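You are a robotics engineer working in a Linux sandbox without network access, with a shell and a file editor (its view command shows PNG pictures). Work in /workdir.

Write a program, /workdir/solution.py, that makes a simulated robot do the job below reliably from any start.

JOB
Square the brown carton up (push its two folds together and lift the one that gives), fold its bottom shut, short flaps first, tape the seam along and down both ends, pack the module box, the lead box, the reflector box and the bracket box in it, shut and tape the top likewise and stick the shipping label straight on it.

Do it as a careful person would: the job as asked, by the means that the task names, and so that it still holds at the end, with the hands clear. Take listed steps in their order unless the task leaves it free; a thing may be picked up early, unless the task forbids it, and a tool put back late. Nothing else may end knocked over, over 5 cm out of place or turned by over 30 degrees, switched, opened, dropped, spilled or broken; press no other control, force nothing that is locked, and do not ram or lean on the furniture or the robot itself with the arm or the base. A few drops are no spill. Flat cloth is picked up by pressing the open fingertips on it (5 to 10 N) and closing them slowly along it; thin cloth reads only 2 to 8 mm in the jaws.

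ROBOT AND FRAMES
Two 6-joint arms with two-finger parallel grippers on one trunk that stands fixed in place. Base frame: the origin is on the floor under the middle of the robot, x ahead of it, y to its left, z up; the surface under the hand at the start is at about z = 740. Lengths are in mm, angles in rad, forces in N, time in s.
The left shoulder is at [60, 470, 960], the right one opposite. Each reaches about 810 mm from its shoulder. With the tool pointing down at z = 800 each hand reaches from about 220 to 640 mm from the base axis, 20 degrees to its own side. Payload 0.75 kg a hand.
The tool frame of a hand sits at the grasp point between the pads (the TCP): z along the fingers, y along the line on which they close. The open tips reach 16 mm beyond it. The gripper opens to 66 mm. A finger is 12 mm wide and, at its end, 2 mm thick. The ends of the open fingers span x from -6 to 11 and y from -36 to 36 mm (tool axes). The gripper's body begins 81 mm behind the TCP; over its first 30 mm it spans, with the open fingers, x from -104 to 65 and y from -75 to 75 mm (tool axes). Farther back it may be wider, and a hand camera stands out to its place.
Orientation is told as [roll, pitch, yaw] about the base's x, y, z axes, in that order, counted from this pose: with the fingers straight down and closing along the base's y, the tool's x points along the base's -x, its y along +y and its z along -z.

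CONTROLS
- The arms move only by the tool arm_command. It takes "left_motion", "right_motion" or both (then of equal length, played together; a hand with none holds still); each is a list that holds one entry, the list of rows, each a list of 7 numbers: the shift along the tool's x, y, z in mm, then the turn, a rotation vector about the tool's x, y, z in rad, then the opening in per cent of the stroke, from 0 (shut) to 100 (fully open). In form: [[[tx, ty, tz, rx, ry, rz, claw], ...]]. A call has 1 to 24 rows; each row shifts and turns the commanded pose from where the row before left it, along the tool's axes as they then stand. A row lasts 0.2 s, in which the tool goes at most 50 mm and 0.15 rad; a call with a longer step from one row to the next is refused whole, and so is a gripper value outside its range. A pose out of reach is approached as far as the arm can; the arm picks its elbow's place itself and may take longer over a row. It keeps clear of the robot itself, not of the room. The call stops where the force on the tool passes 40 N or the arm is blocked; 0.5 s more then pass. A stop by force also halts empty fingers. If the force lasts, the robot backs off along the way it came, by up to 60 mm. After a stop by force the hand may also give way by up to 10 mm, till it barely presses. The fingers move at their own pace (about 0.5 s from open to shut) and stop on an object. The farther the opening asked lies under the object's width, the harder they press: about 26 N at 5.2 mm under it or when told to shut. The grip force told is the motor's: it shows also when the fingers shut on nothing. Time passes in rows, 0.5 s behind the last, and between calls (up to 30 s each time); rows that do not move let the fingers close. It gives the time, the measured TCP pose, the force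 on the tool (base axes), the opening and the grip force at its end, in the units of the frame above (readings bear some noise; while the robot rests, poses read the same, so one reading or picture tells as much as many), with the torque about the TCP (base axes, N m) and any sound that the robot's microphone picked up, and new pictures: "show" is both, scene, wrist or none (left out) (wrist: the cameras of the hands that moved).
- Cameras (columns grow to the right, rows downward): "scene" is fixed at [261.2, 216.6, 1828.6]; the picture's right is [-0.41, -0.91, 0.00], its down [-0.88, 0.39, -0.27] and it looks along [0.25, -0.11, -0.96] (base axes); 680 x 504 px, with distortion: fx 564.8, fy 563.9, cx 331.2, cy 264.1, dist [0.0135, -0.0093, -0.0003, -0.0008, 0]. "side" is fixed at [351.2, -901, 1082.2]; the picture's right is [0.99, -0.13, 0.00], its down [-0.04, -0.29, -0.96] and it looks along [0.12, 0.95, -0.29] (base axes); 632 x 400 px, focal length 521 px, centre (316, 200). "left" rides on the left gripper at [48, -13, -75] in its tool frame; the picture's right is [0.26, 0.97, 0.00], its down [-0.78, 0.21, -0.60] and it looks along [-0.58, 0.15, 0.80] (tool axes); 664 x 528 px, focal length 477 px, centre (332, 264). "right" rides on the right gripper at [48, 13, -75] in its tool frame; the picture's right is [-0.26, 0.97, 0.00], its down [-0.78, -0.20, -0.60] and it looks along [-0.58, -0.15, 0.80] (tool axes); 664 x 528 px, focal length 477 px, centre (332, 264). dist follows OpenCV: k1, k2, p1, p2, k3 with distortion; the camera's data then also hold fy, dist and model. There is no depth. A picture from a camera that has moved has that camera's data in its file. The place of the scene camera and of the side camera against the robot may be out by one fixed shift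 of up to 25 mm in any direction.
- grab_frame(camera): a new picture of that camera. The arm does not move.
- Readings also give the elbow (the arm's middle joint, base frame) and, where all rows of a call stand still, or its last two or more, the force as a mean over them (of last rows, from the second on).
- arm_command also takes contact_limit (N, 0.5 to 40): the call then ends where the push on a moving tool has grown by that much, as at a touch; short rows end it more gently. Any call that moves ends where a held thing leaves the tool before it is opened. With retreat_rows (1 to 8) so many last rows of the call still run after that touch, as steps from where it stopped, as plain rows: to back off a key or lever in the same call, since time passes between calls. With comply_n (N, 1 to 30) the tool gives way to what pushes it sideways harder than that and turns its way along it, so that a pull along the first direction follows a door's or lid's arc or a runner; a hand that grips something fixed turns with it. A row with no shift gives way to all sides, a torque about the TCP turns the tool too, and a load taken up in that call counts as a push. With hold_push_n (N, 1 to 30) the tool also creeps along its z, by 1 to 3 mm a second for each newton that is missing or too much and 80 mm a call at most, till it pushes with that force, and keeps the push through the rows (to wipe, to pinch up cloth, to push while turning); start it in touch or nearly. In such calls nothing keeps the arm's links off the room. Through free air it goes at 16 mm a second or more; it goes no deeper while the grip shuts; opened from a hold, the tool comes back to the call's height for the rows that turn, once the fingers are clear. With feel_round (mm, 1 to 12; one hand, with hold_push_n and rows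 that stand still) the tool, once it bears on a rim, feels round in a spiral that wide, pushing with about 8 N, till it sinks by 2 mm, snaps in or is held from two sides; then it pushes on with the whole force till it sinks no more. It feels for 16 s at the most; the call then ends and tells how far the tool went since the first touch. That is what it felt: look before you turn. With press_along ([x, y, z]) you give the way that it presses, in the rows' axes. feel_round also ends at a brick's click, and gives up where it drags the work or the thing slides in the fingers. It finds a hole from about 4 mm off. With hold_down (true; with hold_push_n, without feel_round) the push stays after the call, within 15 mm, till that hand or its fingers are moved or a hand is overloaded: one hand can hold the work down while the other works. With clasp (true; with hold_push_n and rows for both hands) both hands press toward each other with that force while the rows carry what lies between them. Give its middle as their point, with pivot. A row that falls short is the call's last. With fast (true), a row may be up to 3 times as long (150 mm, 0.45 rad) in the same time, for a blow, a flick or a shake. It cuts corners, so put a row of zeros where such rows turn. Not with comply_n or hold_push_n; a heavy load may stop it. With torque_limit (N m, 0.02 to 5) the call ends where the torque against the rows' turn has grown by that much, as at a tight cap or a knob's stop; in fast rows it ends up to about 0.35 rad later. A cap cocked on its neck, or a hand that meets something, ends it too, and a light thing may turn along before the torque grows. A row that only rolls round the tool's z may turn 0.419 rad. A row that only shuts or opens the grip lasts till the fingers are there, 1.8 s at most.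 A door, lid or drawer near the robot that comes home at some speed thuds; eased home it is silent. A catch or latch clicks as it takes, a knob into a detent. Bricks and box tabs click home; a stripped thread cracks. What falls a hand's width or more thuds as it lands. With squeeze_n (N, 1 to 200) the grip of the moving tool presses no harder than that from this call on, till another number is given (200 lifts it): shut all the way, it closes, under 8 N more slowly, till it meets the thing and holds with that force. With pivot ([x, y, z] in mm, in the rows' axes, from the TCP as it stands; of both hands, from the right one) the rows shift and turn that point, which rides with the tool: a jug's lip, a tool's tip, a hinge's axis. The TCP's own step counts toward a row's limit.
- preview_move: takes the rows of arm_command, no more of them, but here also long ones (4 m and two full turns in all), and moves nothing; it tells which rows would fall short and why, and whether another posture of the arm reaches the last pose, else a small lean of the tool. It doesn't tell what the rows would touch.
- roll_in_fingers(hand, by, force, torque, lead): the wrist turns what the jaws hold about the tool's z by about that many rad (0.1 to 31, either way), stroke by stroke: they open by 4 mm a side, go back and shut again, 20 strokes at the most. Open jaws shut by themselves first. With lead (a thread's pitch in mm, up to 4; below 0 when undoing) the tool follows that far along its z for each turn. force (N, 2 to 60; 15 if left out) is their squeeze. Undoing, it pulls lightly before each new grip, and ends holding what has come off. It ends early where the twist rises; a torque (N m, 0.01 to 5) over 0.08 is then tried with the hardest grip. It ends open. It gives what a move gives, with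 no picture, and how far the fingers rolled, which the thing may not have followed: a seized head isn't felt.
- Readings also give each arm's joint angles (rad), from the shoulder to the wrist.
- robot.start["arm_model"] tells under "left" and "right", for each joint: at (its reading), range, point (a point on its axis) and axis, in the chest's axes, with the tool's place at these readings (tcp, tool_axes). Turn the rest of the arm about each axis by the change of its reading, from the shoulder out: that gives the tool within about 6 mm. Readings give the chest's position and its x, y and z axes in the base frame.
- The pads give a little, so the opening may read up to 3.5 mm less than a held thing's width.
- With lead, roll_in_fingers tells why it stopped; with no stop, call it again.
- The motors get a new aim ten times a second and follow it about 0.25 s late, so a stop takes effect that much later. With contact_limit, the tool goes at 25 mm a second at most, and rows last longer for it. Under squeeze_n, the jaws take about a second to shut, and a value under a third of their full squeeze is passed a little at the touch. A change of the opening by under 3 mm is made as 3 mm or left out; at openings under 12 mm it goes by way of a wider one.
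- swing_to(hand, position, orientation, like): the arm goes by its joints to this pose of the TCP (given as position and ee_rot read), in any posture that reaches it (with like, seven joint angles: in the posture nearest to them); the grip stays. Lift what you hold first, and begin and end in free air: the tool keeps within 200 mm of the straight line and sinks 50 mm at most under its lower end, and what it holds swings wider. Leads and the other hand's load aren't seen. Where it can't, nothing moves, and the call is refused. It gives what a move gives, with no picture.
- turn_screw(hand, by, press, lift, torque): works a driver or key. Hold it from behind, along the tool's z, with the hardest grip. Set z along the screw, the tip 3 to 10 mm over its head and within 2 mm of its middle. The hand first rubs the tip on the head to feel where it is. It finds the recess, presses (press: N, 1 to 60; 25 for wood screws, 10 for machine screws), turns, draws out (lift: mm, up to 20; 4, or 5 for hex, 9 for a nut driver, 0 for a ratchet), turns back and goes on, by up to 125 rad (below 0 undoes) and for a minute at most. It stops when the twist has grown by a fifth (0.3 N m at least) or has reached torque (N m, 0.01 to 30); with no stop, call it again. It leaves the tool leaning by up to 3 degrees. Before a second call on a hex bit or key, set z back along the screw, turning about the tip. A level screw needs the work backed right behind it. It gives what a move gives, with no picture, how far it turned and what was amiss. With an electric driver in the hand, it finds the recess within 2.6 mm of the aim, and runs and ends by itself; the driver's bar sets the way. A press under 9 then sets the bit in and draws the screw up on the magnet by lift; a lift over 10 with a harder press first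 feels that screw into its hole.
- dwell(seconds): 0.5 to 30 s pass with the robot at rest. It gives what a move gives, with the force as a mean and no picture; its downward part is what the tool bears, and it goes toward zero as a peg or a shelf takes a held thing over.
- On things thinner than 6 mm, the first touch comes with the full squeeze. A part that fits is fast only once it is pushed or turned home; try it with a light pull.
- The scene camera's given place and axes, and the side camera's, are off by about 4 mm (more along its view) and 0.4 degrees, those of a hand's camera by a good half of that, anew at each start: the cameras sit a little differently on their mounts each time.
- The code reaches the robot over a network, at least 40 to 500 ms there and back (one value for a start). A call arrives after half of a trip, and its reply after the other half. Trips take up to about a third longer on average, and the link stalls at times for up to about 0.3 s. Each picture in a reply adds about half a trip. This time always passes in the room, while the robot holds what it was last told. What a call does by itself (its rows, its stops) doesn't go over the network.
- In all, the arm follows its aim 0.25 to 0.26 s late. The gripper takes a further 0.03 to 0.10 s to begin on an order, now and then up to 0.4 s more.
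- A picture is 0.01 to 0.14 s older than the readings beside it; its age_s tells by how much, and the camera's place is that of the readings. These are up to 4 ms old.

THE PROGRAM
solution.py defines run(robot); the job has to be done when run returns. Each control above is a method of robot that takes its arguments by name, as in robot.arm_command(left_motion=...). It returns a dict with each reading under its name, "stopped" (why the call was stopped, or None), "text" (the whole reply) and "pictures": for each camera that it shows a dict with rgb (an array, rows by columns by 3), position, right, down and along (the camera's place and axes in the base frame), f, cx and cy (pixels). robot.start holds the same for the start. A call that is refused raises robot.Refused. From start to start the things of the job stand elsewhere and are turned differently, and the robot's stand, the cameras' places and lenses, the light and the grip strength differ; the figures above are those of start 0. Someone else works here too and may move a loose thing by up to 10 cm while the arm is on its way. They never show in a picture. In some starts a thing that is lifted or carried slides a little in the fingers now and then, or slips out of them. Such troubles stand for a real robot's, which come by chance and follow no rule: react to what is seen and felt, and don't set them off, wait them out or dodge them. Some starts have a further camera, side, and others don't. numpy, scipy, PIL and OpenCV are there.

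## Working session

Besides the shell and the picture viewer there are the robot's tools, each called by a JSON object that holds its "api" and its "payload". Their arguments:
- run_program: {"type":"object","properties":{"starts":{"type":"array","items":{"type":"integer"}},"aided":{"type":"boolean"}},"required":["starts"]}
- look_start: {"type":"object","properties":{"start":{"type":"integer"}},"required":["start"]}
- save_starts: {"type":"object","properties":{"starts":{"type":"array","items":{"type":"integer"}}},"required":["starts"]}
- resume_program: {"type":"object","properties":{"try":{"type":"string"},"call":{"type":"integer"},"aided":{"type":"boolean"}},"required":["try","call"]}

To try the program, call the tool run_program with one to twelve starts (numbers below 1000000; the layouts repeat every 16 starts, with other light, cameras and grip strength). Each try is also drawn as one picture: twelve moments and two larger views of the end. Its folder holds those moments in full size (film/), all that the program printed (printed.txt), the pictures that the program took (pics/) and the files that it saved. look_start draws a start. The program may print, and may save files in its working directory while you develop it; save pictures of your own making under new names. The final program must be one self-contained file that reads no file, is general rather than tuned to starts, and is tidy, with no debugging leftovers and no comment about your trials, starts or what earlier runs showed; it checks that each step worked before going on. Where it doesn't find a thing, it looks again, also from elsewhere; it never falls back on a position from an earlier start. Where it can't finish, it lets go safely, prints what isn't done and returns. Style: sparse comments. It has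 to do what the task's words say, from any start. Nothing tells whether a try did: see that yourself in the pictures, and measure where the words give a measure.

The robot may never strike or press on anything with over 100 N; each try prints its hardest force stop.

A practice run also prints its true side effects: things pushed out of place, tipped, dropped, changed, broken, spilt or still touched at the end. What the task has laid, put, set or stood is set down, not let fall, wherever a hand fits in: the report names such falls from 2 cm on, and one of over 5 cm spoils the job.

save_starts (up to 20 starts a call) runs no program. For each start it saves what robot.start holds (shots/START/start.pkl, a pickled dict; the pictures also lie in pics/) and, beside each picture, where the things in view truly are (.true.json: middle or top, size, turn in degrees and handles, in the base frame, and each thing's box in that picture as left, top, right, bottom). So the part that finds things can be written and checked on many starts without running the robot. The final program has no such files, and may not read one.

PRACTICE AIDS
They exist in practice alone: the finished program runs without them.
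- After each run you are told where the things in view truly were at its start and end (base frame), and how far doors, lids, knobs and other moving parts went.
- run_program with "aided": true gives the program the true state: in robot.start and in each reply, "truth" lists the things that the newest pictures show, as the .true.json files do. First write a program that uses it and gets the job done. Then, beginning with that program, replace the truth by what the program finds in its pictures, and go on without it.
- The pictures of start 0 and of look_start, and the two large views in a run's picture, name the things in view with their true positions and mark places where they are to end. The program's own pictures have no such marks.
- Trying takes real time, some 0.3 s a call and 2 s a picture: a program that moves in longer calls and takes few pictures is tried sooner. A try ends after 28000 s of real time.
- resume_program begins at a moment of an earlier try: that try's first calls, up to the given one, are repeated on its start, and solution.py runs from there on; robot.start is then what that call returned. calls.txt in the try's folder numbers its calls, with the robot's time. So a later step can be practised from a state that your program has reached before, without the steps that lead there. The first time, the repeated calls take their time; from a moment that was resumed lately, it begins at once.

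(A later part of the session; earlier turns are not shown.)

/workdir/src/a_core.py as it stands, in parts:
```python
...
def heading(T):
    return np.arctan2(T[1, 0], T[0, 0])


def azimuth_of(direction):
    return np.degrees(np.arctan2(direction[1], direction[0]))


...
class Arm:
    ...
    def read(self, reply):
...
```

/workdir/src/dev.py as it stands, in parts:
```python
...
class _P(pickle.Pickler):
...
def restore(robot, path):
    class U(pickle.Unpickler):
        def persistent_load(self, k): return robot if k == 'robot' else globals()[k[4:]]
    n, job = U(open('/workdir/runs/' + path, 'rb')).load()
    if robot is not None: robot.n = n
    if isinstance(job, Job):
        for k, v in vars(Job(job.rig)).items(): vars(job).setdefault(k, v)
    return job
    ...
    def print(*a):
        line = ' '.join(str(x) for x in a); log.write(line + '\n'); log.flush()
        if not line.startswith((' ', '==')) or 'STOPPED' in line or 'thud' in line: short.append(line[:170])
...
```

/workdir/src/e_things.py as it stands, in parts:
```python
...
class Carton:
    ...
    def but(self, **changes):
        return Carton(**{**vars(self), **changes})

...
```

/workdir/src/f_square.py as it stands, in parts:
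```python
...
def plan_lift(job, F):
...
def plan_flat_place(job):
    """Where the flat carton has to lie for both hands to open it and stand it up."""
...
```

View /workdir/runs/123_start87/film.png

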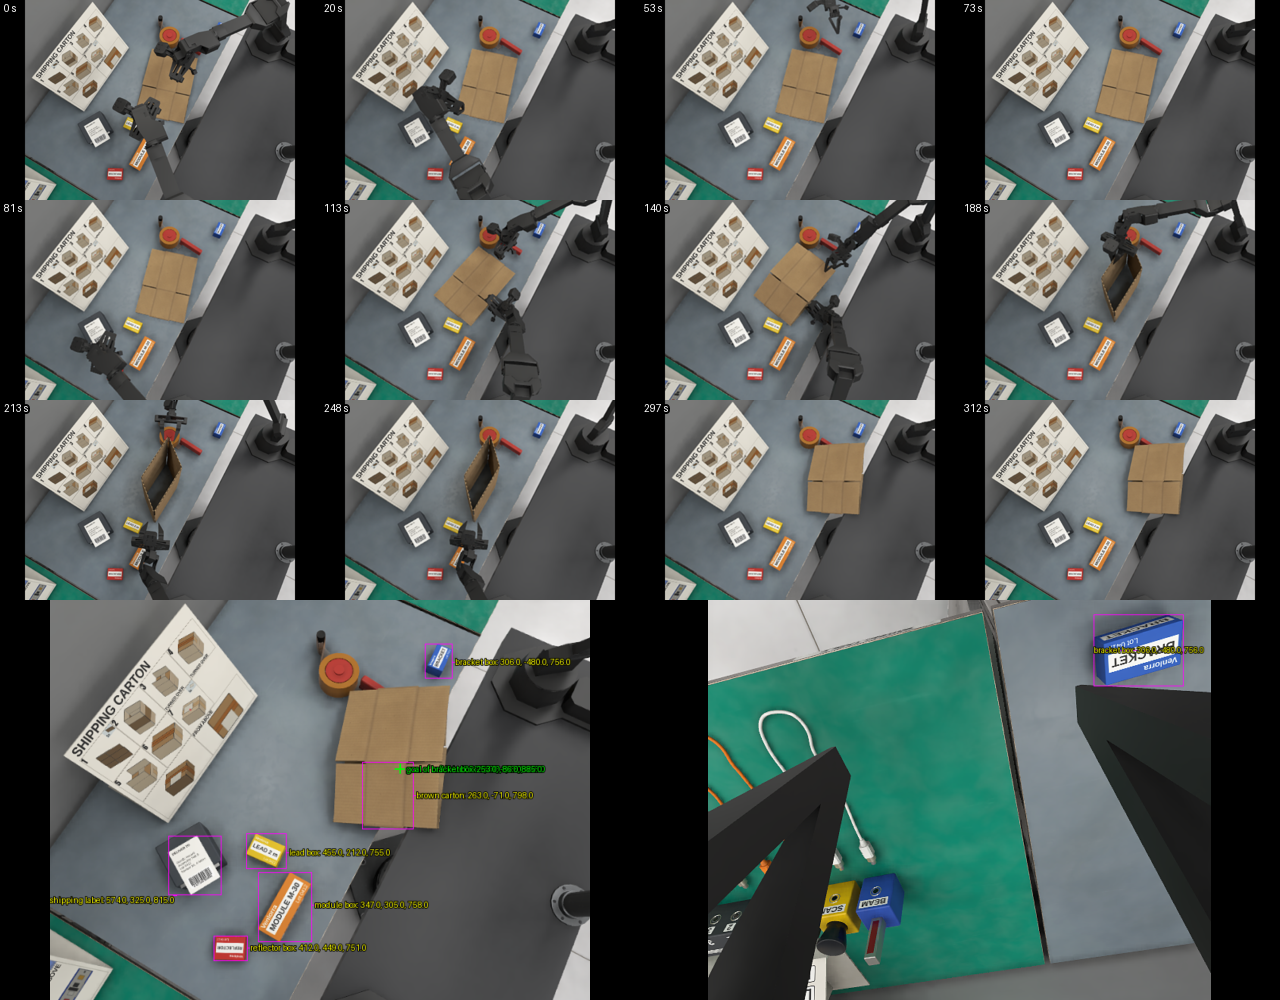

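```bash
cd /workdir; ls runs/123_start87/pics | tail -30; cat tmp/x2.py; cat tmp/x1.py; ls runs | tail -30
```

```text
140_scene.json
140_scene.png
146_scene.json
146_scene.png
157_scene.json
157_scene.png
158_scene.json
158_scene.png
168_scene.json
168_scene.png
172_scene.json
172_scene.png
180_scene.json
180_scene.png
190_scene.json
190_scene.png
194_scene.json
194_scene.png
197_scene.json
197_scene.png
209_scene.json
209_scene.png
215_left.json
215_left.png
225_right.json
225_right.png
229_scene.json
229_scene.png
230_side.json
230_side.png
_move = Rig.move
def move(rig, arm, *poses, **k):
    if traceback.extract_stack()[-2].name == 'lift_fold' and k == dict(step=2) and len(poses) == 2:
        print('before', arm.force, arm.miss())
        path = through([arm.goal(), *poses], 2, 0.1)
        for i in range(0, len(path), 3):
            try: rig.play({arm: path[i:i + 3]})
            finally: print('  under', i, arm.force, 'miss', arm.miss(), 'q', arm.q.round(2).tolist())
        raise SystemExit
    _move(rig, arm, *poses, **k)
Rig.move = move
def run(robot):
    import builtins
    try: quiet_run(robot, tries=1, until=2)
    except SystemExit: pass
    builtins.print(''.join(l for l in open('log.txt') if 'under' in l or 'before' in l))
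_play = Rig.play
def play(rig, paths, openings=None, loads=None, **options):
    names = [f.name for f in traceback.extract_stack()]
    try: _play(rig, paths, openings, loads, **options)
    finally:
        if names[-2] == 'squeeze' and WATCH[0] < 10:
            WATCH[0] += 1; state('sq', ('scene', 'left', 'right'))
            for a in rig.arms: report(a)
        elif 'lift_fold' in names and 'go' not in names and WATCH[1] and len(list(paths)) == 1 and rig.right in paths and rig.right.goal()[2, 3] < 800:
            report(rig.right, names[-3])
            if rig.robot.last.get('stopped'): state('stop', ('scene', 'right', 'side'))
Rig.play = play
WATCH = [0, 0]
def run(robot):
    is103 = robot.start['pictures']['scene']['position'] is not None and any(t['name'] == 'module box' and abs(t['centre'][0] - 347) < 3 for t in robot.start['truth'])
    WATCH[1] = is103
    dev_run(robot, tries=1, until=2 if is103 else 3, then=None if is103 else lambda job: (job.survey(job.carton, job.carton.but(angle=60.0), free=('angle',)), squeeze(job, 126.5), job.survey(free=('angle',))))
118_start93
118_start94
118_start95
119_start72
119_start74
119_start76
119_start77
119_start78
119_start83
120_start100
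120_start101
120_start102
120_start103
120_start104
120_start105
120_start106
120_start107
120_start96
120_start97
120_start98
120_start99
121_start103
121_start99
122_start103
122_start87
122_start96
123_start103
123_start104
123_start87
123_start99
```

```bash
cd /workdir; sed -n 134,178p runs/123_start87/calls.txt | tr '\n' ';'; ls runs/123_start87/pics | tr '\n' ' '; cd runs/123_start87/pics; python3 ../../../tmp/m.py 3 2 146_scene.png:220,60,520,400 157_scene.png:220,60,520,400 158_scene.png:220,60,520,400 168_scene.png:220,60,520,400 172_scene.png:220,60,520,400 180_scene.png:220,60,520,400; ls tmp 2>/dev/null; cat ../../../tmp/m.py
```

```text
134 195.4 s grab_frame;135 197.9 s grab_frame;136 202.3 s arm_command;137 204.2 s swing_to;138 205.7 s swing_to;139 207.6 s swing_to;140 208.8 s swing_to;141 210.0 s arm_command;142 211.5 s swing_to;143 213.1 s swing_to;144 213.2 s grab_frame;145 217.6 s arm_command;146 219.4 s arm_command;147 221.2 s arm_command;148 221.3 s grab_frame;149 225.4 s arm_command;150 227.3 s swing_to;151 228.9 s swing_to;152 230.6 s swing_to;153 232.1 s swing_to;154 233.6 s swing_to;155 233.7 s grab_frame;156 238.2 s arm_command;157 240.0 s swing_to;158 241.9 s swing_to;159 243.5 s swing_to;160 244.6 s swing_to;161 246.0 s arm_command;162 247.6 s swing_to;163 249.1 s swing_to;164 249.2 s grab_frame;165 253.6 s arm_command;166 254.8 s arm_command;167 257.0 s arm_command;168 257.1 s grab_frame;169 261.1 s arm_command;170 262.9 s arm_command;171 263.0 s grab_frame;172 266.8 s arm_command;173 268.0 s arm_command;174 269.8 s arm_command;175 271.9 s arm_command;176 273.1 s swing_to;177 274.7 s swing_to;178 276.3 s swing_to;000_left.json 000_left.png 000_right.json 000_right.png 000_scene.json 000_scene.png 000_side.json 000_side.png 004_scene.json 004_scene.png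 007_left.json 007_left.png 011_left.json 011_left.png 014_left.json 014_left.png 018_left.json 018_left.png 021_left.json 021_left.png 025_left.json 025_left.png 029_left.json 029_left.png 032_left.json 032_left.png 035_scene.json 035_scene.png 038_right.json 038_right.png 042_right.json 042_right.png 045_right.json 045_right.png 049_right.json 049_right.png 052_right.json 052_right.png 056_right.json 056_right.png 059_right.json 059_right.png 063_right.json 063_right.png 065_scene.json 065_scene.png 066_scene.json 066_scene.png 067_scene.json 067_scene.png 068_scene.json 068_scene.png 069_scene.json 069_scene.png 079_scene.json 079_scene.png 097_left.json 097_left.png 104_scene.json 104_scene.png 122_right.json 122_right.png 140_scene.json 140_scene.png 146_scene.json 146_scene.png 157_scene.json 157_scene.png 158_scene.json 158_scene.png 168_scene.json 168_scene.png 172_scene.json 172_scene.png 180_scene.json 180_scene.png 190_scene.json 190_scene.png 194_scene.json 194_scene.png 197_scene.json 197_scene.png 209_scene.json 209_scene.png 215_left.json 215_left.png 225_right.json 225_right.png 229_scene.json 229_scene.png 230_side.json 230_side.png import sys, cv2, numpy as np, glob
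# usage: m.py cols scale files...
cols=int(sys.argv[1]); sc=float(sys.argv[2]); fs=sys.argv[3:]
ims=[]
for f in fs:
    crop=None
    if ':' in f: f,c=f.split(':'); crop=[int(v) for v in c.split(',')]
    im=cv2.imread(f)
    if crop: im=im[crop[1]:crop[3],crop[0]:crop[2]]
    im=cv2.resize(im,None,fx=sc,fy=sc,interpolation=cv2.INTER_AREA if sc<1 else cv2.INTER_CUBIC)
    cv2.putText(im,f.split('/')[-1][:-4],(3,14),0,0.5,(0,255,255),1)
    ims.append(im)
H=max(i.shape[0] for i in ims); W=max(i.shape[1] for i in ims)
ims=[cv2.copyMakeBorder(i,0,H-i.shape[0],0,W-i.shape[1],0) for i in ims]
while len(ims)%cols: ims.append(np.zeros_like(ims[0]))
cv2.imwrite('/workdir/tmp/m.png',np.vstack([np.hstack(ims[i:i+cols]) for i in range(0,len(ims),cols)]))
```

```bash
cd /workdir/runs/123_start87/pics; python3 ../../../tmp/m.py 3 1.6 168_scene.png:220,20,520,460 172_scene.png:220,20,520,460 180_scene.png:220,20,520,460 190_scene.png:220,20,520,460 194_scene.png:220,20,520,460 197_scene.png:220,20,520,460
```

```text
(no output)
```

View /workdir/tmp/m.png

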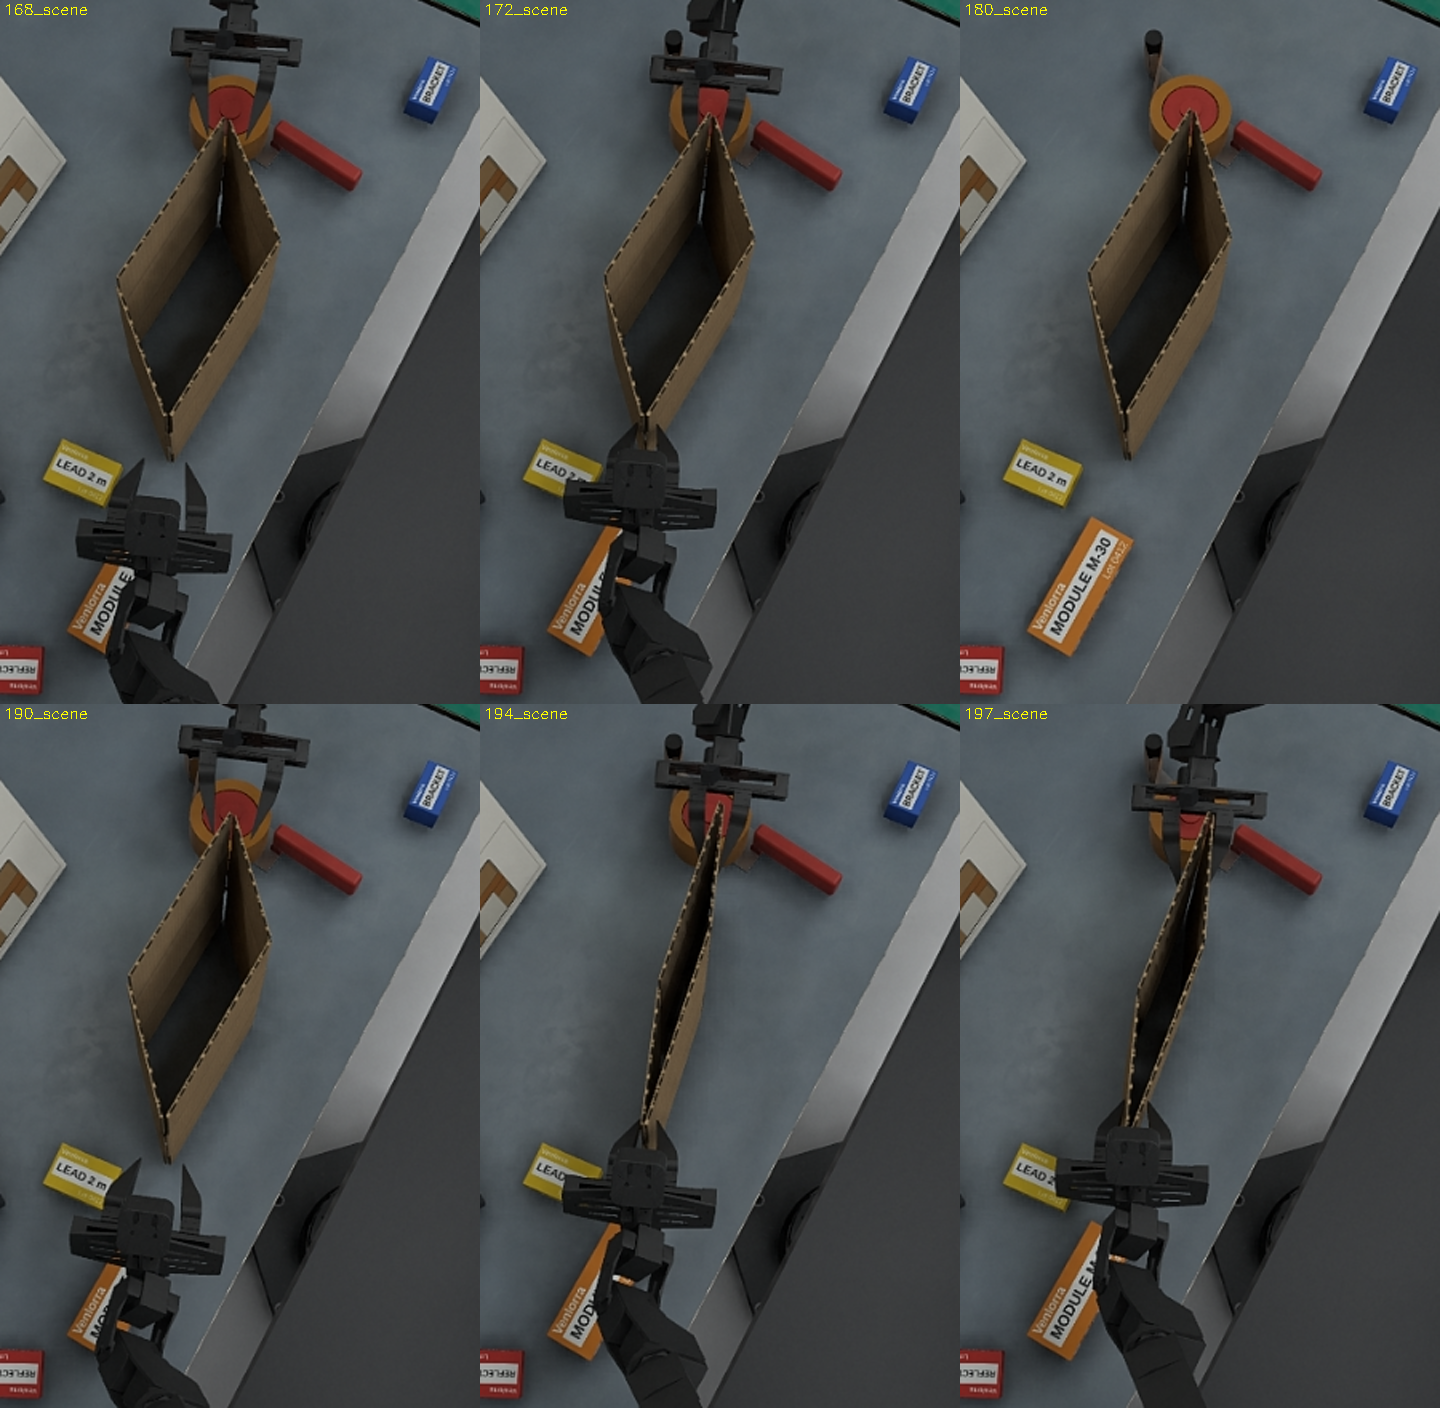

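```bash
cd /workdir; for r in 122_start103 122_start87 122_start96; do echo == $r; grep -E "under|before|STOPPED" runs/$r/log.txt | cut -c1-200; done; echo; grep -E "^sq|  sq| sq " runs/121_start99/log.txt | cut -c1-150 | head -14; echo; grep -vE "survey|glance" runs/120_start103/log.txt | cut -c1-220 | head -30; grep -l "open flat:" runs/11[0-9]_*/log.txt runs/120_*/log.txt | while read f; do echo $f; grep "^open flat:" $f | cut -c1-140; done
```

```text
== 122_start103
before [-10.  -11.   21.2] [1.1 3.4 5.6]
  under 0 [-1.9 -2.4 -3.7] miss [1.2 2.3 1.4] q [0.66, 0.43, 2.4, 2.43, 0.46, -1.24]
  under 3 [-4.  -3.6  4.5] miss [1.2 1.4 1. ] q [0.67, 0.43, 2.4, 2.44, 0.46, -1.24]
  under 6 [ -9.3 -13.5  12.9] miss [ 1.1 -2.6 -0. ] q [0.68, 0.43, 2.39, 2.44, 0.44, -1.22]
   #102 arm_command: stopped in row 3 (right hand): the force on the tool passed its limit at 44 N (the readings are from after the stop); the commanded pose is now the measured one | STOPPED stopped 
  under 9 [-5.  -6.3 11.3] miss [0. 0. 0.] q [0.68, 0.43, 2.38, 2.44, 0.42, -1.21]
== 122_start87
before [-12.4 -13.3  23.2] [1.5 3.1 4.9]
  under 0 [-1.2 -2.  -5.9] miss [0.6 1.5 0.3] q [0.65, 0.42, 2.4, 2.38, 0.46, -1.22]
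  under 3 [-4.2 -3.4  3.1] miss [1.1 1.2 0.5] q [0.66, 0.43, 2.39, 2.42, 0.46, -1.23]
  under 6 [-13.5 -18.   20.6] miss [ 0.6 -3.9  0.1] q [0.67, 0.43, 2.38, 2.43, 0.45, -1.23]
   #101 arm_command: stopped in row 2 (right hand): the force on the tool passed its limit at 42 N (the readings are from after the stop); the commanded pose is now the measured one | STOPPED stopped 
  under 9 [-4.1 -5.   9.5] miss [0. 0. 0.] q [0.67, 0.43, 2.38, 2.43, 0.43, -1.22]
== 122_start96
before [-5.6 -5.8 13.5] [2.7 0.6 3.4]
  under 0 [-0.9 -0.1 -4.2] miss [ 1.6 -0.3  0.2] q [0.52, 0.64, 1.86, 1.27, 0.67, -0.63]
  under 3 [-5.9 -4.4  2.8] miss [1.3 0.5 0.8] q [0.54, 0.64, 1.85, 1.26, 0.67, -0.6]
  under 6 [-5.8 -7.1  5. ] miss [ 1.5 -1.7  0.3] q [0.55, 0.65, 1.84, 1.27, 0.67, -0.6]
  under 9 [-4.9 -7.7  3.8] miss [ 2.8 -2.4  0.5] q [0.55, 0.65, 1.83, 1.27, 0.66, -0.59]


== ck_00_calibrate: call 55 t 68 cpu 4
== ck_01_take_stock: call 57 t 68 cpu 5
   #98 arm_command: stopped in row 12 (right hand): the force on the tool passed its limit at 41 N (the readings are from after the stop); the commanded pose is now the measured one | STOPPED stopped in row 12 (right han
open flat: stopped in row 12 (right hand): the force on the tool passed its limit at 41 N (the readings are from after the stop); the commanded pose is now the measured one
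    misses left [ 0.2 -2.3  0.9] F [-2.3, 2.3, 5.8] w 0.0 right [0. 0. 0.] F [-4.0, -5.3, 9.4] w 65.1
   #147 arm_command: stopped in row 10 (right hand): the force on the tool passed its limit at 43 N (the readings are from after the stop); the commanded pose is now the measured one | STOPPED stopped in row 10 (right ha
open flat: stopped in row 10 (right hand): the force on the tool passed its limit at 43 N (the readings are from after the stop); the commanded pose is now the measured one
    misses left [ 0.4 -1.5  1. ] F [-2.0, 2.8, 6.6] w 0.0 right [0. 0. 0.] F [-5.7, -5.6, 11.8] w 65.1
   #198 arm_command: stopped in row 10 (right hand): the force on the tool passed its limit at 43 N (the readings are from after the stop); the commanded pose is now the measured one | STOPPED stopped in row 10 (right ha
open flat: stopped in row 10 (right hand): the force on the tool passed its limit at 43 N (the readings are from after the stop); the commanded pose is now the measured one
    misses left [0.4 0.4 1.2] F [-1.7, 2.2, 5.7] w 0.0 right [0. 0. 0.] F [-4.6, -5.6, 11.9] w 65.1
GAVE UP Failed('stopped in row 10 (right hand): the force on the tool passed its limit at 43 N (the readings are from after the stop); the commanded pose is now the measured one') ['open_flat:1847', 'lift_fold:1824', 'mo
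== ck_failed: call 200 t 264 cpu 14
end [202] | true [469. -32. 746.] az 79 axis [ 98 -19   0] th 2 
runs/112_start56/log.txt
open flat: stopped in row 2 (right hand): the force on the tool passed its limit at 42 N (the readings are from after the stop); the command
open flat: stopped in row 4 (right hand): the force on the tool passed its limit at 42 N (the readings are from after the stop); the command
open flat: stopped in row 2 (right hand): the force on the tool passed its limit at 44 N (the readings are from after the stop); the command
runs/112_start58/log.txt
open flat: stopped in row 1 (right hand): the force on the tool passed its limit at 40 N (the readings are from after the stop); the command
runs/116_start60/log.txt
open flat: the fold has not given
open flat: the fold has not given
open flat: the fold has not given
runs/116_start69/log.txt
open flat: the left arm has come to another posture
open flat: a fingertip has not come down on the table
open flat: a fingertip has not come down on the table
runs/118_start85/log.txt
open flat: the lead box was moved
runs/120_start103/log.txt
open flat: stopped in row 12 (right hand): the force on the tool passed its limit at 41 N (the readings are from after the stop); the comman
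open flat: stopped in row 10 (right hand): the force on the tool passed its limit at 43 N (the readings are from after the stop); the comman
open flat: stopped in row 10 (right hand): the force on the tool passed its limit at 43 N (the readings are from after the stop); the commangrep: runs/121_start99/log.txt: No such file or directory
```

```bash
cd /workdir; cat src/k_run.py; cat src/dev.py
```

```text
# ---------------------------------------------------------------- the whole job

def back_off(job):
    """Takes each hand away from what it may be touching."""
    rig = job.rig
    for arm in rig.arms:
        if arm in job.held and job.held[arm][0] != "label" and arm.width < 12:
            job.lose(arm)
        arm.load = arm.load[:1] * (arm in job.held)
        here, solids = arm.place(), job.solids() + [job.carton.bulk()] if job.board is not None else []
        if room([here], np.vstack([OPEN_HAND, arm.carried]), solids + [TOP]) < 25:
            for back, up in ((45, 45), (45, 10), (20, 40), (15, 0)):
                try:
                    rig.move(arm, here @ pose((0, 0, -back / 3)), shifted(here @ pose((0, 0, -back)), up * EZ), step=8)
                    break
                except (Failed, rig.robot.Refused):
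                    continue


def attempt(job, step, *arguments, tries=4):
    for left in range(tries, 0, -1):
        try:
            for arm in [arm for arm, (name, _) in job.held.items() if name != "label"]:
                job.put_back(arm)
            return step(job, *arguments)
        except Exception as trouble:
            print(f"{step.__name__.replace('_', ' ')}: {trouble}")
            back_off(job)
            if left == 1:
                raise


def stand_back(job):
    """Leaves both hands empty and clear."""
    for arm in job.rig.arms:
        try:
            if arm in job.held:
                job.put_back(arm)
            if job.board is not None:
                job.park(arm)
        except Exception as trouble:
            print(f"standing back: {trouble}")


STEPS = [("finding the things", [(calibrate,), (take_stock,)]),
         ("squaring the carton", [(open_flat,), (stand_up,), (make_square,)]),
         ("shutting the bottom", [(fold_short_flaps,), (fold_long_flaps,)]),
         ("taping the bottom", [(tape_seam,)]),
         ("packing", [(turn_over,), (spread_flaps,), (pack, "module box"), (shove_module,),
                      (pack, "lead box"), (pack, "reflector box"), (pack, "bracket box")]),
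         ("shutting the top", [(fold_short_flaps,), (fold_long_flaps,)]),
         ("taping the top", [(tape_seam,)]),
         ("labelling", [(stick_label,)]),
         ("putting the tape gun back", [(return_gun,)])]


def run(robot):
    job = Job(Rig(robot))
    for n, (_, steps) in enumerate(STEPS):
        try:
            for step in steps:
                attempt(job, *step)
        except Exception:
            print("Not done:", ", ".join(name for name, _ in STEPS[n:]))
            break
    stand_back(job)


# ---- development harness
import os, pickle, time, json, traceback
np.set_printoptions(precision=1, suppress=True, linewidth=200)
class Counted:
    def __init__(self, robot):
        self._r = robot; self.n = 0; self.start = robot.start; self.Refused = robot.Refused; self.last = robot.start; self.truth = {}
    def __getattr__(self, name):
        f = getattr(self._r, name)
        def g(**k):
            try: r = f(**k)
            except self.Refused as e:
                print(f'   #{self.n} {name} REFUSED', str(e)[:140]); raise
            self.n += 1
            if 'time' in r: self.last = r
            extra = [l for l in r.get('text', '').split('\n') if l and not l.startswith(('time', 'left_', 'right_', 'chest', 'picture')) and 'joints allow' not in l and 'stops so far' not in l]
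            if r.get('stopped'): extra.append('STOPPED ' + str(r['stopped']))
            if extra and name != 'grab_frame': print(f'   #{self.n} {name}:', ' | '.join(extra)[:200])
            if r.get('pictures'):
                self.truth = {t['name'].replace('brown carton ', ''): t for t in r.get('truth', [])}
            return r
        return g
class _P(pickle.Pickler):
    def persistent_id(self, o):
        if isinstance(o, type) and globals().get(o.__name__) is o and o.__module__ == Counted.__module__: return 'cls:' + o.__name__
        if isinstance(o, Counted): return 'robot'
def checkpoint(job, name):
    robot = job.rig.robot
    _P(open(f'ck_{name}.pkl', 'wb')).dump((robot.n, job))
    print(f'== ck_{name}: call {robot.n} t {robot.last["time"]:.0f} cpu {time.process_time():.0f}')
def restore(robot, path):
    class U(pickle.Unpickler):
        def persistent_load(self, k): return robot if k == 'robot' else globals()[k[4:]]
    n, job = U(open('/workdir/runs/' + path, 'rb')).load()
    if robot is not None: robot.n = n
    if isinstance(job, Job):
        for k, v in vars(Job(job.rig)).items(): vars(job).setdefault(k, v)
    return job
def keep(name, obj): _P(open(name + '.pkl', 'wb')).dump((0, obj))
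def report(arm, tag=''):
    r = RIG.robot.last; P = arm.place(); G = arm.goal()
    print(f'{tag} [{RIG.robot.n}] {arm.name} at', P[:3, 3], 'err', P[:3, 3] - G[:3, 3], 'F', r[arm.name + '_contact_force'], 'w', arm.width)
def snap(*cams):
    tr = {}
    for c in cams or ('scene', 'side'):
        try: RIG.call('grab_frame', camera=c); tr.update(RIG.robot.truth)
        except RIG.robot.Refused: pass
    RIG.robot.truth = tr
def true_carton(T=None):
    T = T or RIG.robot.truth
    th = [t['now'] if 'back' not in k else 180 - t['now'] for k, t in T.items() if k.endswith('wall')]
    a = rad(th[0]) if th else np.pi / 2
    c, s = np.cos(a), np.sin(a)
    walls = dict(front=vec(0, 75 * c, -75 * s - 1.7), back=vec(0, -75 * c, 75 * s + 1.7), left=vec(0, 110 + 1.7 * s, 1.7 * c), right=vec(0, -110 - 1.7 * s, -1.7 * c))
    P, Q = [], []
    for k, t in T.items():
        w = k.split()
        if k == 'brown carton': P.append(walls['front']); Q.append(t['centre'])
        elif w[-1] == 'wall': P.append(walls[w[0]]); Q.append(t['centre'])
        elif w[-1] == 'flap': P.append(walls[w[0]] + EX * (50.5 if w[0] in ('front', 'back') else 46.5) * (1 if w[1] == 'top' else -1)); Q.append(t['pivot'])
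    if len(P) < 3: return None, None
    P, Q = np.array(P), np.array(Q)
    R = Rotation.align_vectors(Q - Q.mean(0), P - P.mean(0))[0].as_matrix()
    return pose(Q.mean(0) - R @ P.mean(0), R), np.degrees(a)
def truth_line():
    T = RIG.robot.truth
    if not T: return ''
    C, th = true_carton()
    fl = ' '.join(f"{''.join(w[0] for w in k.split()[:2])}={t['now']:.0f}" for k, t in sorted(T.items()) if k.endswith('flap') and abs(t['now']) > 2)
    if C is None: return ' | true ' + fl + str([(t['centre'], t['yaw'], t['tilt']) for k, t in T.items() if k == 'brown carton'])
    return f" | true {C[:3, 3].round()} az {wrap(azimuth_of(C[:3, 1]), 180):.0f} axis {(100 * C[:3, 0]).round().astype(int)} th {th:.0f} " + fl
def state(tag='', cams=('scene', 'side')):
    if cams: snap(*cams)
    print(f'{tag} [{RIG.robot.n}]' + truth_line())
def _told(c):
    return f"{c.place[:2, 3].round()} az {np.degrees(heading(c.place)):.0f} {'lying' if c.lying else round(c.level)} th {c.angle:.0f} short {c.short:.0f} long {c.long:.0f}"
_survey, _glance = Job.survey, Job.glance
def survey(job, *a, **k):
    before = dict(job.places)
    _survey(job, *a, **k)
    moved = [f'{n} {flat_values(T) * (1, 1, 57.3)}' for n, T in job.places.items() if n not in before or apart(before[n], T)[0] > 8]
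    print(f'  survey [{job.rig.robot.n}]', _told(job.carton) + truth_line(), *moved)
def glance(job):
    _glance(job); print(f'  glance [{job.rig.robot.n}]' + truth_line())
Job.survey, Job.glance = survey, glance
_back_off = back_off
def back_off(job):
    r = job.rig.robot.last
    print('    misses', *(f"{a.name} {a.miss()} F {r.get(a.name + '_contact_force')} w {a.width}" for a in job.rig.arms))
    _back_off(job)
FLAT_STEPS = [step for _, steps in STEPS for step in steps]
def quiet_run(robot, **k):
    import builtins, io
    global print
    log = open('log.txt', 'w'); short = []
    def print(*a):
        line = ' '.join(str(x) for x in a); log.write(line + '\n'); log.flush()
        if not line.startswith((' ', '==')) or 'STOPPED' in line or 'thud' in line: short.append(line[:170])
    dev_run(robot, **k)
    builtins.print('\n'.join(short[:4] + short[4:][-5:]))
def dev_run(robot, resume=None, until=99, tries=2, then=None):
    global RIG
    robot = Counted(robot)
    job = restore(robot, resume) if resume else Job(Rig(robot))
    RIG = job.rig
    first = int(resume.split('ck_')[1][:2]) + 1 if resume else 0
    try:
        for k, step in list(enumerate(FLAT_STEPS))[first:until + 1]:
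            attempt(job, *step, tries=tries)
            checkpoint(job, f'{k:02d}_{step[0].__name__}')
        if then: then(job)
        if until >= len(FLAT_STEPS): stand_back(job)
    except Exception as e:
        print('GAVE UP', repr(e), [f'{f.name}:{f.lineno}' for f in traceback.extract_tb(e.__traceback__)][2:])
        checkpoint(job, 'failed'); state('end')
    return job
_withdraw_gun = withdraw_gun
def withdraw_gun(job):
    _withdraw_gun(job); snap('scene', 'left'); t = job.rig.robot.truth.get('red tape gun'); arm = job.rig.right
    if t: print('   gun centre in nominal gun frame', apply(GUN_HOLD @ inv(arm.place()), t['centre']), 'w', arm.width, 'tilt', t.get('tilt'))
```

```bash
cd /workdir; cat tmp/lib.py; cat > tmp/t5.py <<'E'
exec(open('tmp/lib.py').read())
import glob
for r in sorted(glob.glob('runs/120_start*'))+sorted(glob.glob('runs/118_start*')):
    job = restore(None, r[5:]+'/ck_01_take_stock.pkl')
    try:
        _, way, plans = plan_flat_place(job)
        F = way[-1]; job.carton = job.carton.but(place=F)
        c,(x,finger),q = plan_lift(job,F)
        z=finger[0][:,2]
        print(r, int(r.split('start')[1])%16, F[:2,3].round(), round(np.degrees(heading(F))), 'x',x,'az',round(azimuth_of(z)),'tilt',round(np.degrees(np.arccos(-z[2]))), 'up', finger[1][1]<0, 'cost %.2f'%c, np.round(q,2).tolist())
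    except Failed as e: print(r, e)
E
python3 tmp/t5.py
```

```text
import glob
for _f in sorted(glob.glob('/workdir/src/[a-z]_*.py')) + ['/workdir/src/dev.py']: exec(compile(open(_f).read(), _f, 'exec'))
def bgr(a): return np.clip(a, 0, 255).astype(np.uint8)[..., ::-1].copy()
def show(ims, cols, sc=1):
    ims=[cv2.resize(i,None,fx=sc,fy=sc,interpolation=cv2.INTER_AREA) for i in ims]
    H=max(i.shape[0] for i in ims); W=max(i.shape[1] for i in ims)
    ims=[cv2.copyMakeBorder(i,0,H-i.shape[0],0,W-i.shape[1],0) for i in ims]
    while len(ims)%cols: ims.append(np.zeros_like(ims[0]))
    cv2.imwrite('/workdir/tmp/m.png',np.vstack([np.hstack(ims[i:i+cols]) for i in range(0,len(ims),cols)]))
def load_view(job, path, opening=None):
    """A stored picture as Rig.look would give it."""
    from PIL import Image
    path = path if path.startswith('/') else '/workdir/runs/' + path
    pic = json.load(open(path[:-4] + '.json')); pic['rgb'] = np.asarray(Image.open(path).convert('RGB'))
    name = path[:-4].split('_')[-1]; arm = dict(left=job.rig.left, right=job.rig.right).get(name)
    old = Rig.call; Rig.call = lambda *a, **k: dict(pictures={name: pic})
    try: v = job.rig.look(arm)
    finally: Rig.call = old
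    if opening is not None: v.opening = opening
    return v
def overlay(view, solids, mask=None, hidden=None, colour=(0, 255, 0)):
    im = bgr(view.rgb)
    if hidden is not None: im[hidden] = im[hidden] // 2 + (60, 0, 0)
    if mask is not None: cv2.drawContours(im, cv2.findContours(np.uint8(mask), cv2.RETR_LIST, cv2.CHAIN_APPROX_NONE)[0], -1, (0, 0, 255), 1)
    cv2.drawContours(im, cv2.findContours(np.uint8(view.shade(solids)), cv2.RETR_LIST, cv2.CHAIN_APPROX_NONE)[0], -1, colour, 1)
    return im
def pictures_of(run):
    """(call number, path, camera) of every picture that a try took."""
    calls = [int(l.split()[0]) for l in open(f'/workdir/runs/{run}/calls.txt') if 'grab_frame' in l and l[0].isdigit()]
    pics = sorted((p for p in glob.glob(f'/workdir/runs/{run}/pics/*.png') if not os.path.basename(p).startswith('000')), key=lambda p: int(os.path.basename(p).split('_')[0]))
    return [(n, p, p[:-4].split('_')[-1]) for n, p in zip(calls, pics)], len(calls) - len(pics)
def ck_call(path):
    class U(pickle.Unpickler):
        def persistent_load(self, k): return None if k == 'robot' else globals()[k[4:]]
    return U(open('/workdir/runs/' + path, 'rb')).load()[0]
runs/120_start100 4 [473. 104.] 0 x -105 az 90 tilt 36 up True cost 0.41 [0.56, 0.36, 2.01, 1.05, 0.63, -0.21]
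runs/120_start101 there is no room
runs/120_start102 6 [468.  68.] 0 x -105 az 90 tilt 42 up True cost -0.10 [0.47, 0.34, 2.12, 1.16, 0.7, -0.51]
runs/120_start103 7 [478.  36.] -11 x -105 az 75 tilt 42 up True cost 0.29 [0.64, 0.16, 2.43, 1.93, 0.33, -0.73]
runs/120_start104 8 [468. -57.] 0 x -105 az 60 tilt 42 up True cost 0.65 [0.17, 0.12, 2.5, 1.51, 0.53, -0.7]
runs/120_start105 9 [468.  73.] 0 x -105 az 90 tilt 42 up True cost -0.10 [0.45, 0.34, 2.11, 1.24, 0.72, -0.49]
runs/120_start106 the right hand finds no way to get there
runs/120_start107 11 [468.  70.] 0 x -105 az 90 tilt 42 up True cost -0.09 [0.42, 0.33, 2.13, 1.29, 0.73, -0.6]
runs/120_start96 there is no room to stand the carton up
runs/120_start97 1 [470. 154.] 0 x -105 az 90 tilt 36 up True cost 0.40 [0.68, 0.43, 1.88, 0.98, 0.58, 0.04]
runs/120_start98 2 [468. 144.] -6 x -105 az 90 tilt 42 up True cost -0.10 [0.72, 0.36, 2.07, 1.38, 0.51, -0.31]
runs/120_start99 3 [468. 190.] -6 x -105 az 90 tilt 42 up True cost -0.04 [0.84, 0.44, 1.93, 1.18, 0.43, -0.16]
runs/118_start84 4 [474. 102.] 0 x -105 az 90 tilt 36 up True cost 0.40 [0.56, 0.37, 2.01, 1.06, 0.63, -0.22]
runs/118_start85 there is no room
runs/118_start86 6 [468.  71.] 0 x -105 az 90 tilt 42 up True cost -0.10 [0.48, 0.33, 2.13, 1.17, 0.69, -0.5]
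runs/118_start87 7 [478.  36.] -11 x -105 az 75 tilt 42 up True cost 0.28 [0.64, 0.16, 2.43, 1.92, 0.33, -0.72]
runs/118_start88 8 [468. -58.] -6 x -105 az 75 tilt 42 up True cost 0.28 [0.19, 0.1, 2.53, 1.42, 0.6, -0.73]
runs/118_start89 9 [468.  74.] 0 x -105 az 90 tilt 42 up True cost -0.10 [0.46, 0.33, 2.12, 1.24, 0.71, -0.48]
runs/118_start90 the right hand finds no way to get there
runs/118_start91 11 [468.  72.] 0 x -105 az 90 tilt 42 up True cost -0.10 [0.42, 0.33, 2.13, 1.29, 0.72, -0.61]
runs/118_start92 12 [468.  95.] 0 x -105 az 90 tilt 42 up True cost -0.01 [0.51, 0.35, 2.09, 1.24, 0.67, -0.4]
runs/118_start93 13 [468.  69.] 0 x -105 az 90 tilt 42 up True cost -0.08 [0.47, 0.34, 2.12, 1.15, 0.72, -0.49]
runs/118_start94 14 [468. 115.] 0 x -105 az 90 tilt 42 up True cost -0.10 [0.57, 0.37, 2.05, 1.22, 0.65, -0.29]
runs/118_start95 15 [468.  84.] -6 x -105 az 90 tilt 42 up True cost -0.08 [0.6, 0.29, 2.21, 1.34, 0.53, -0.54]
```

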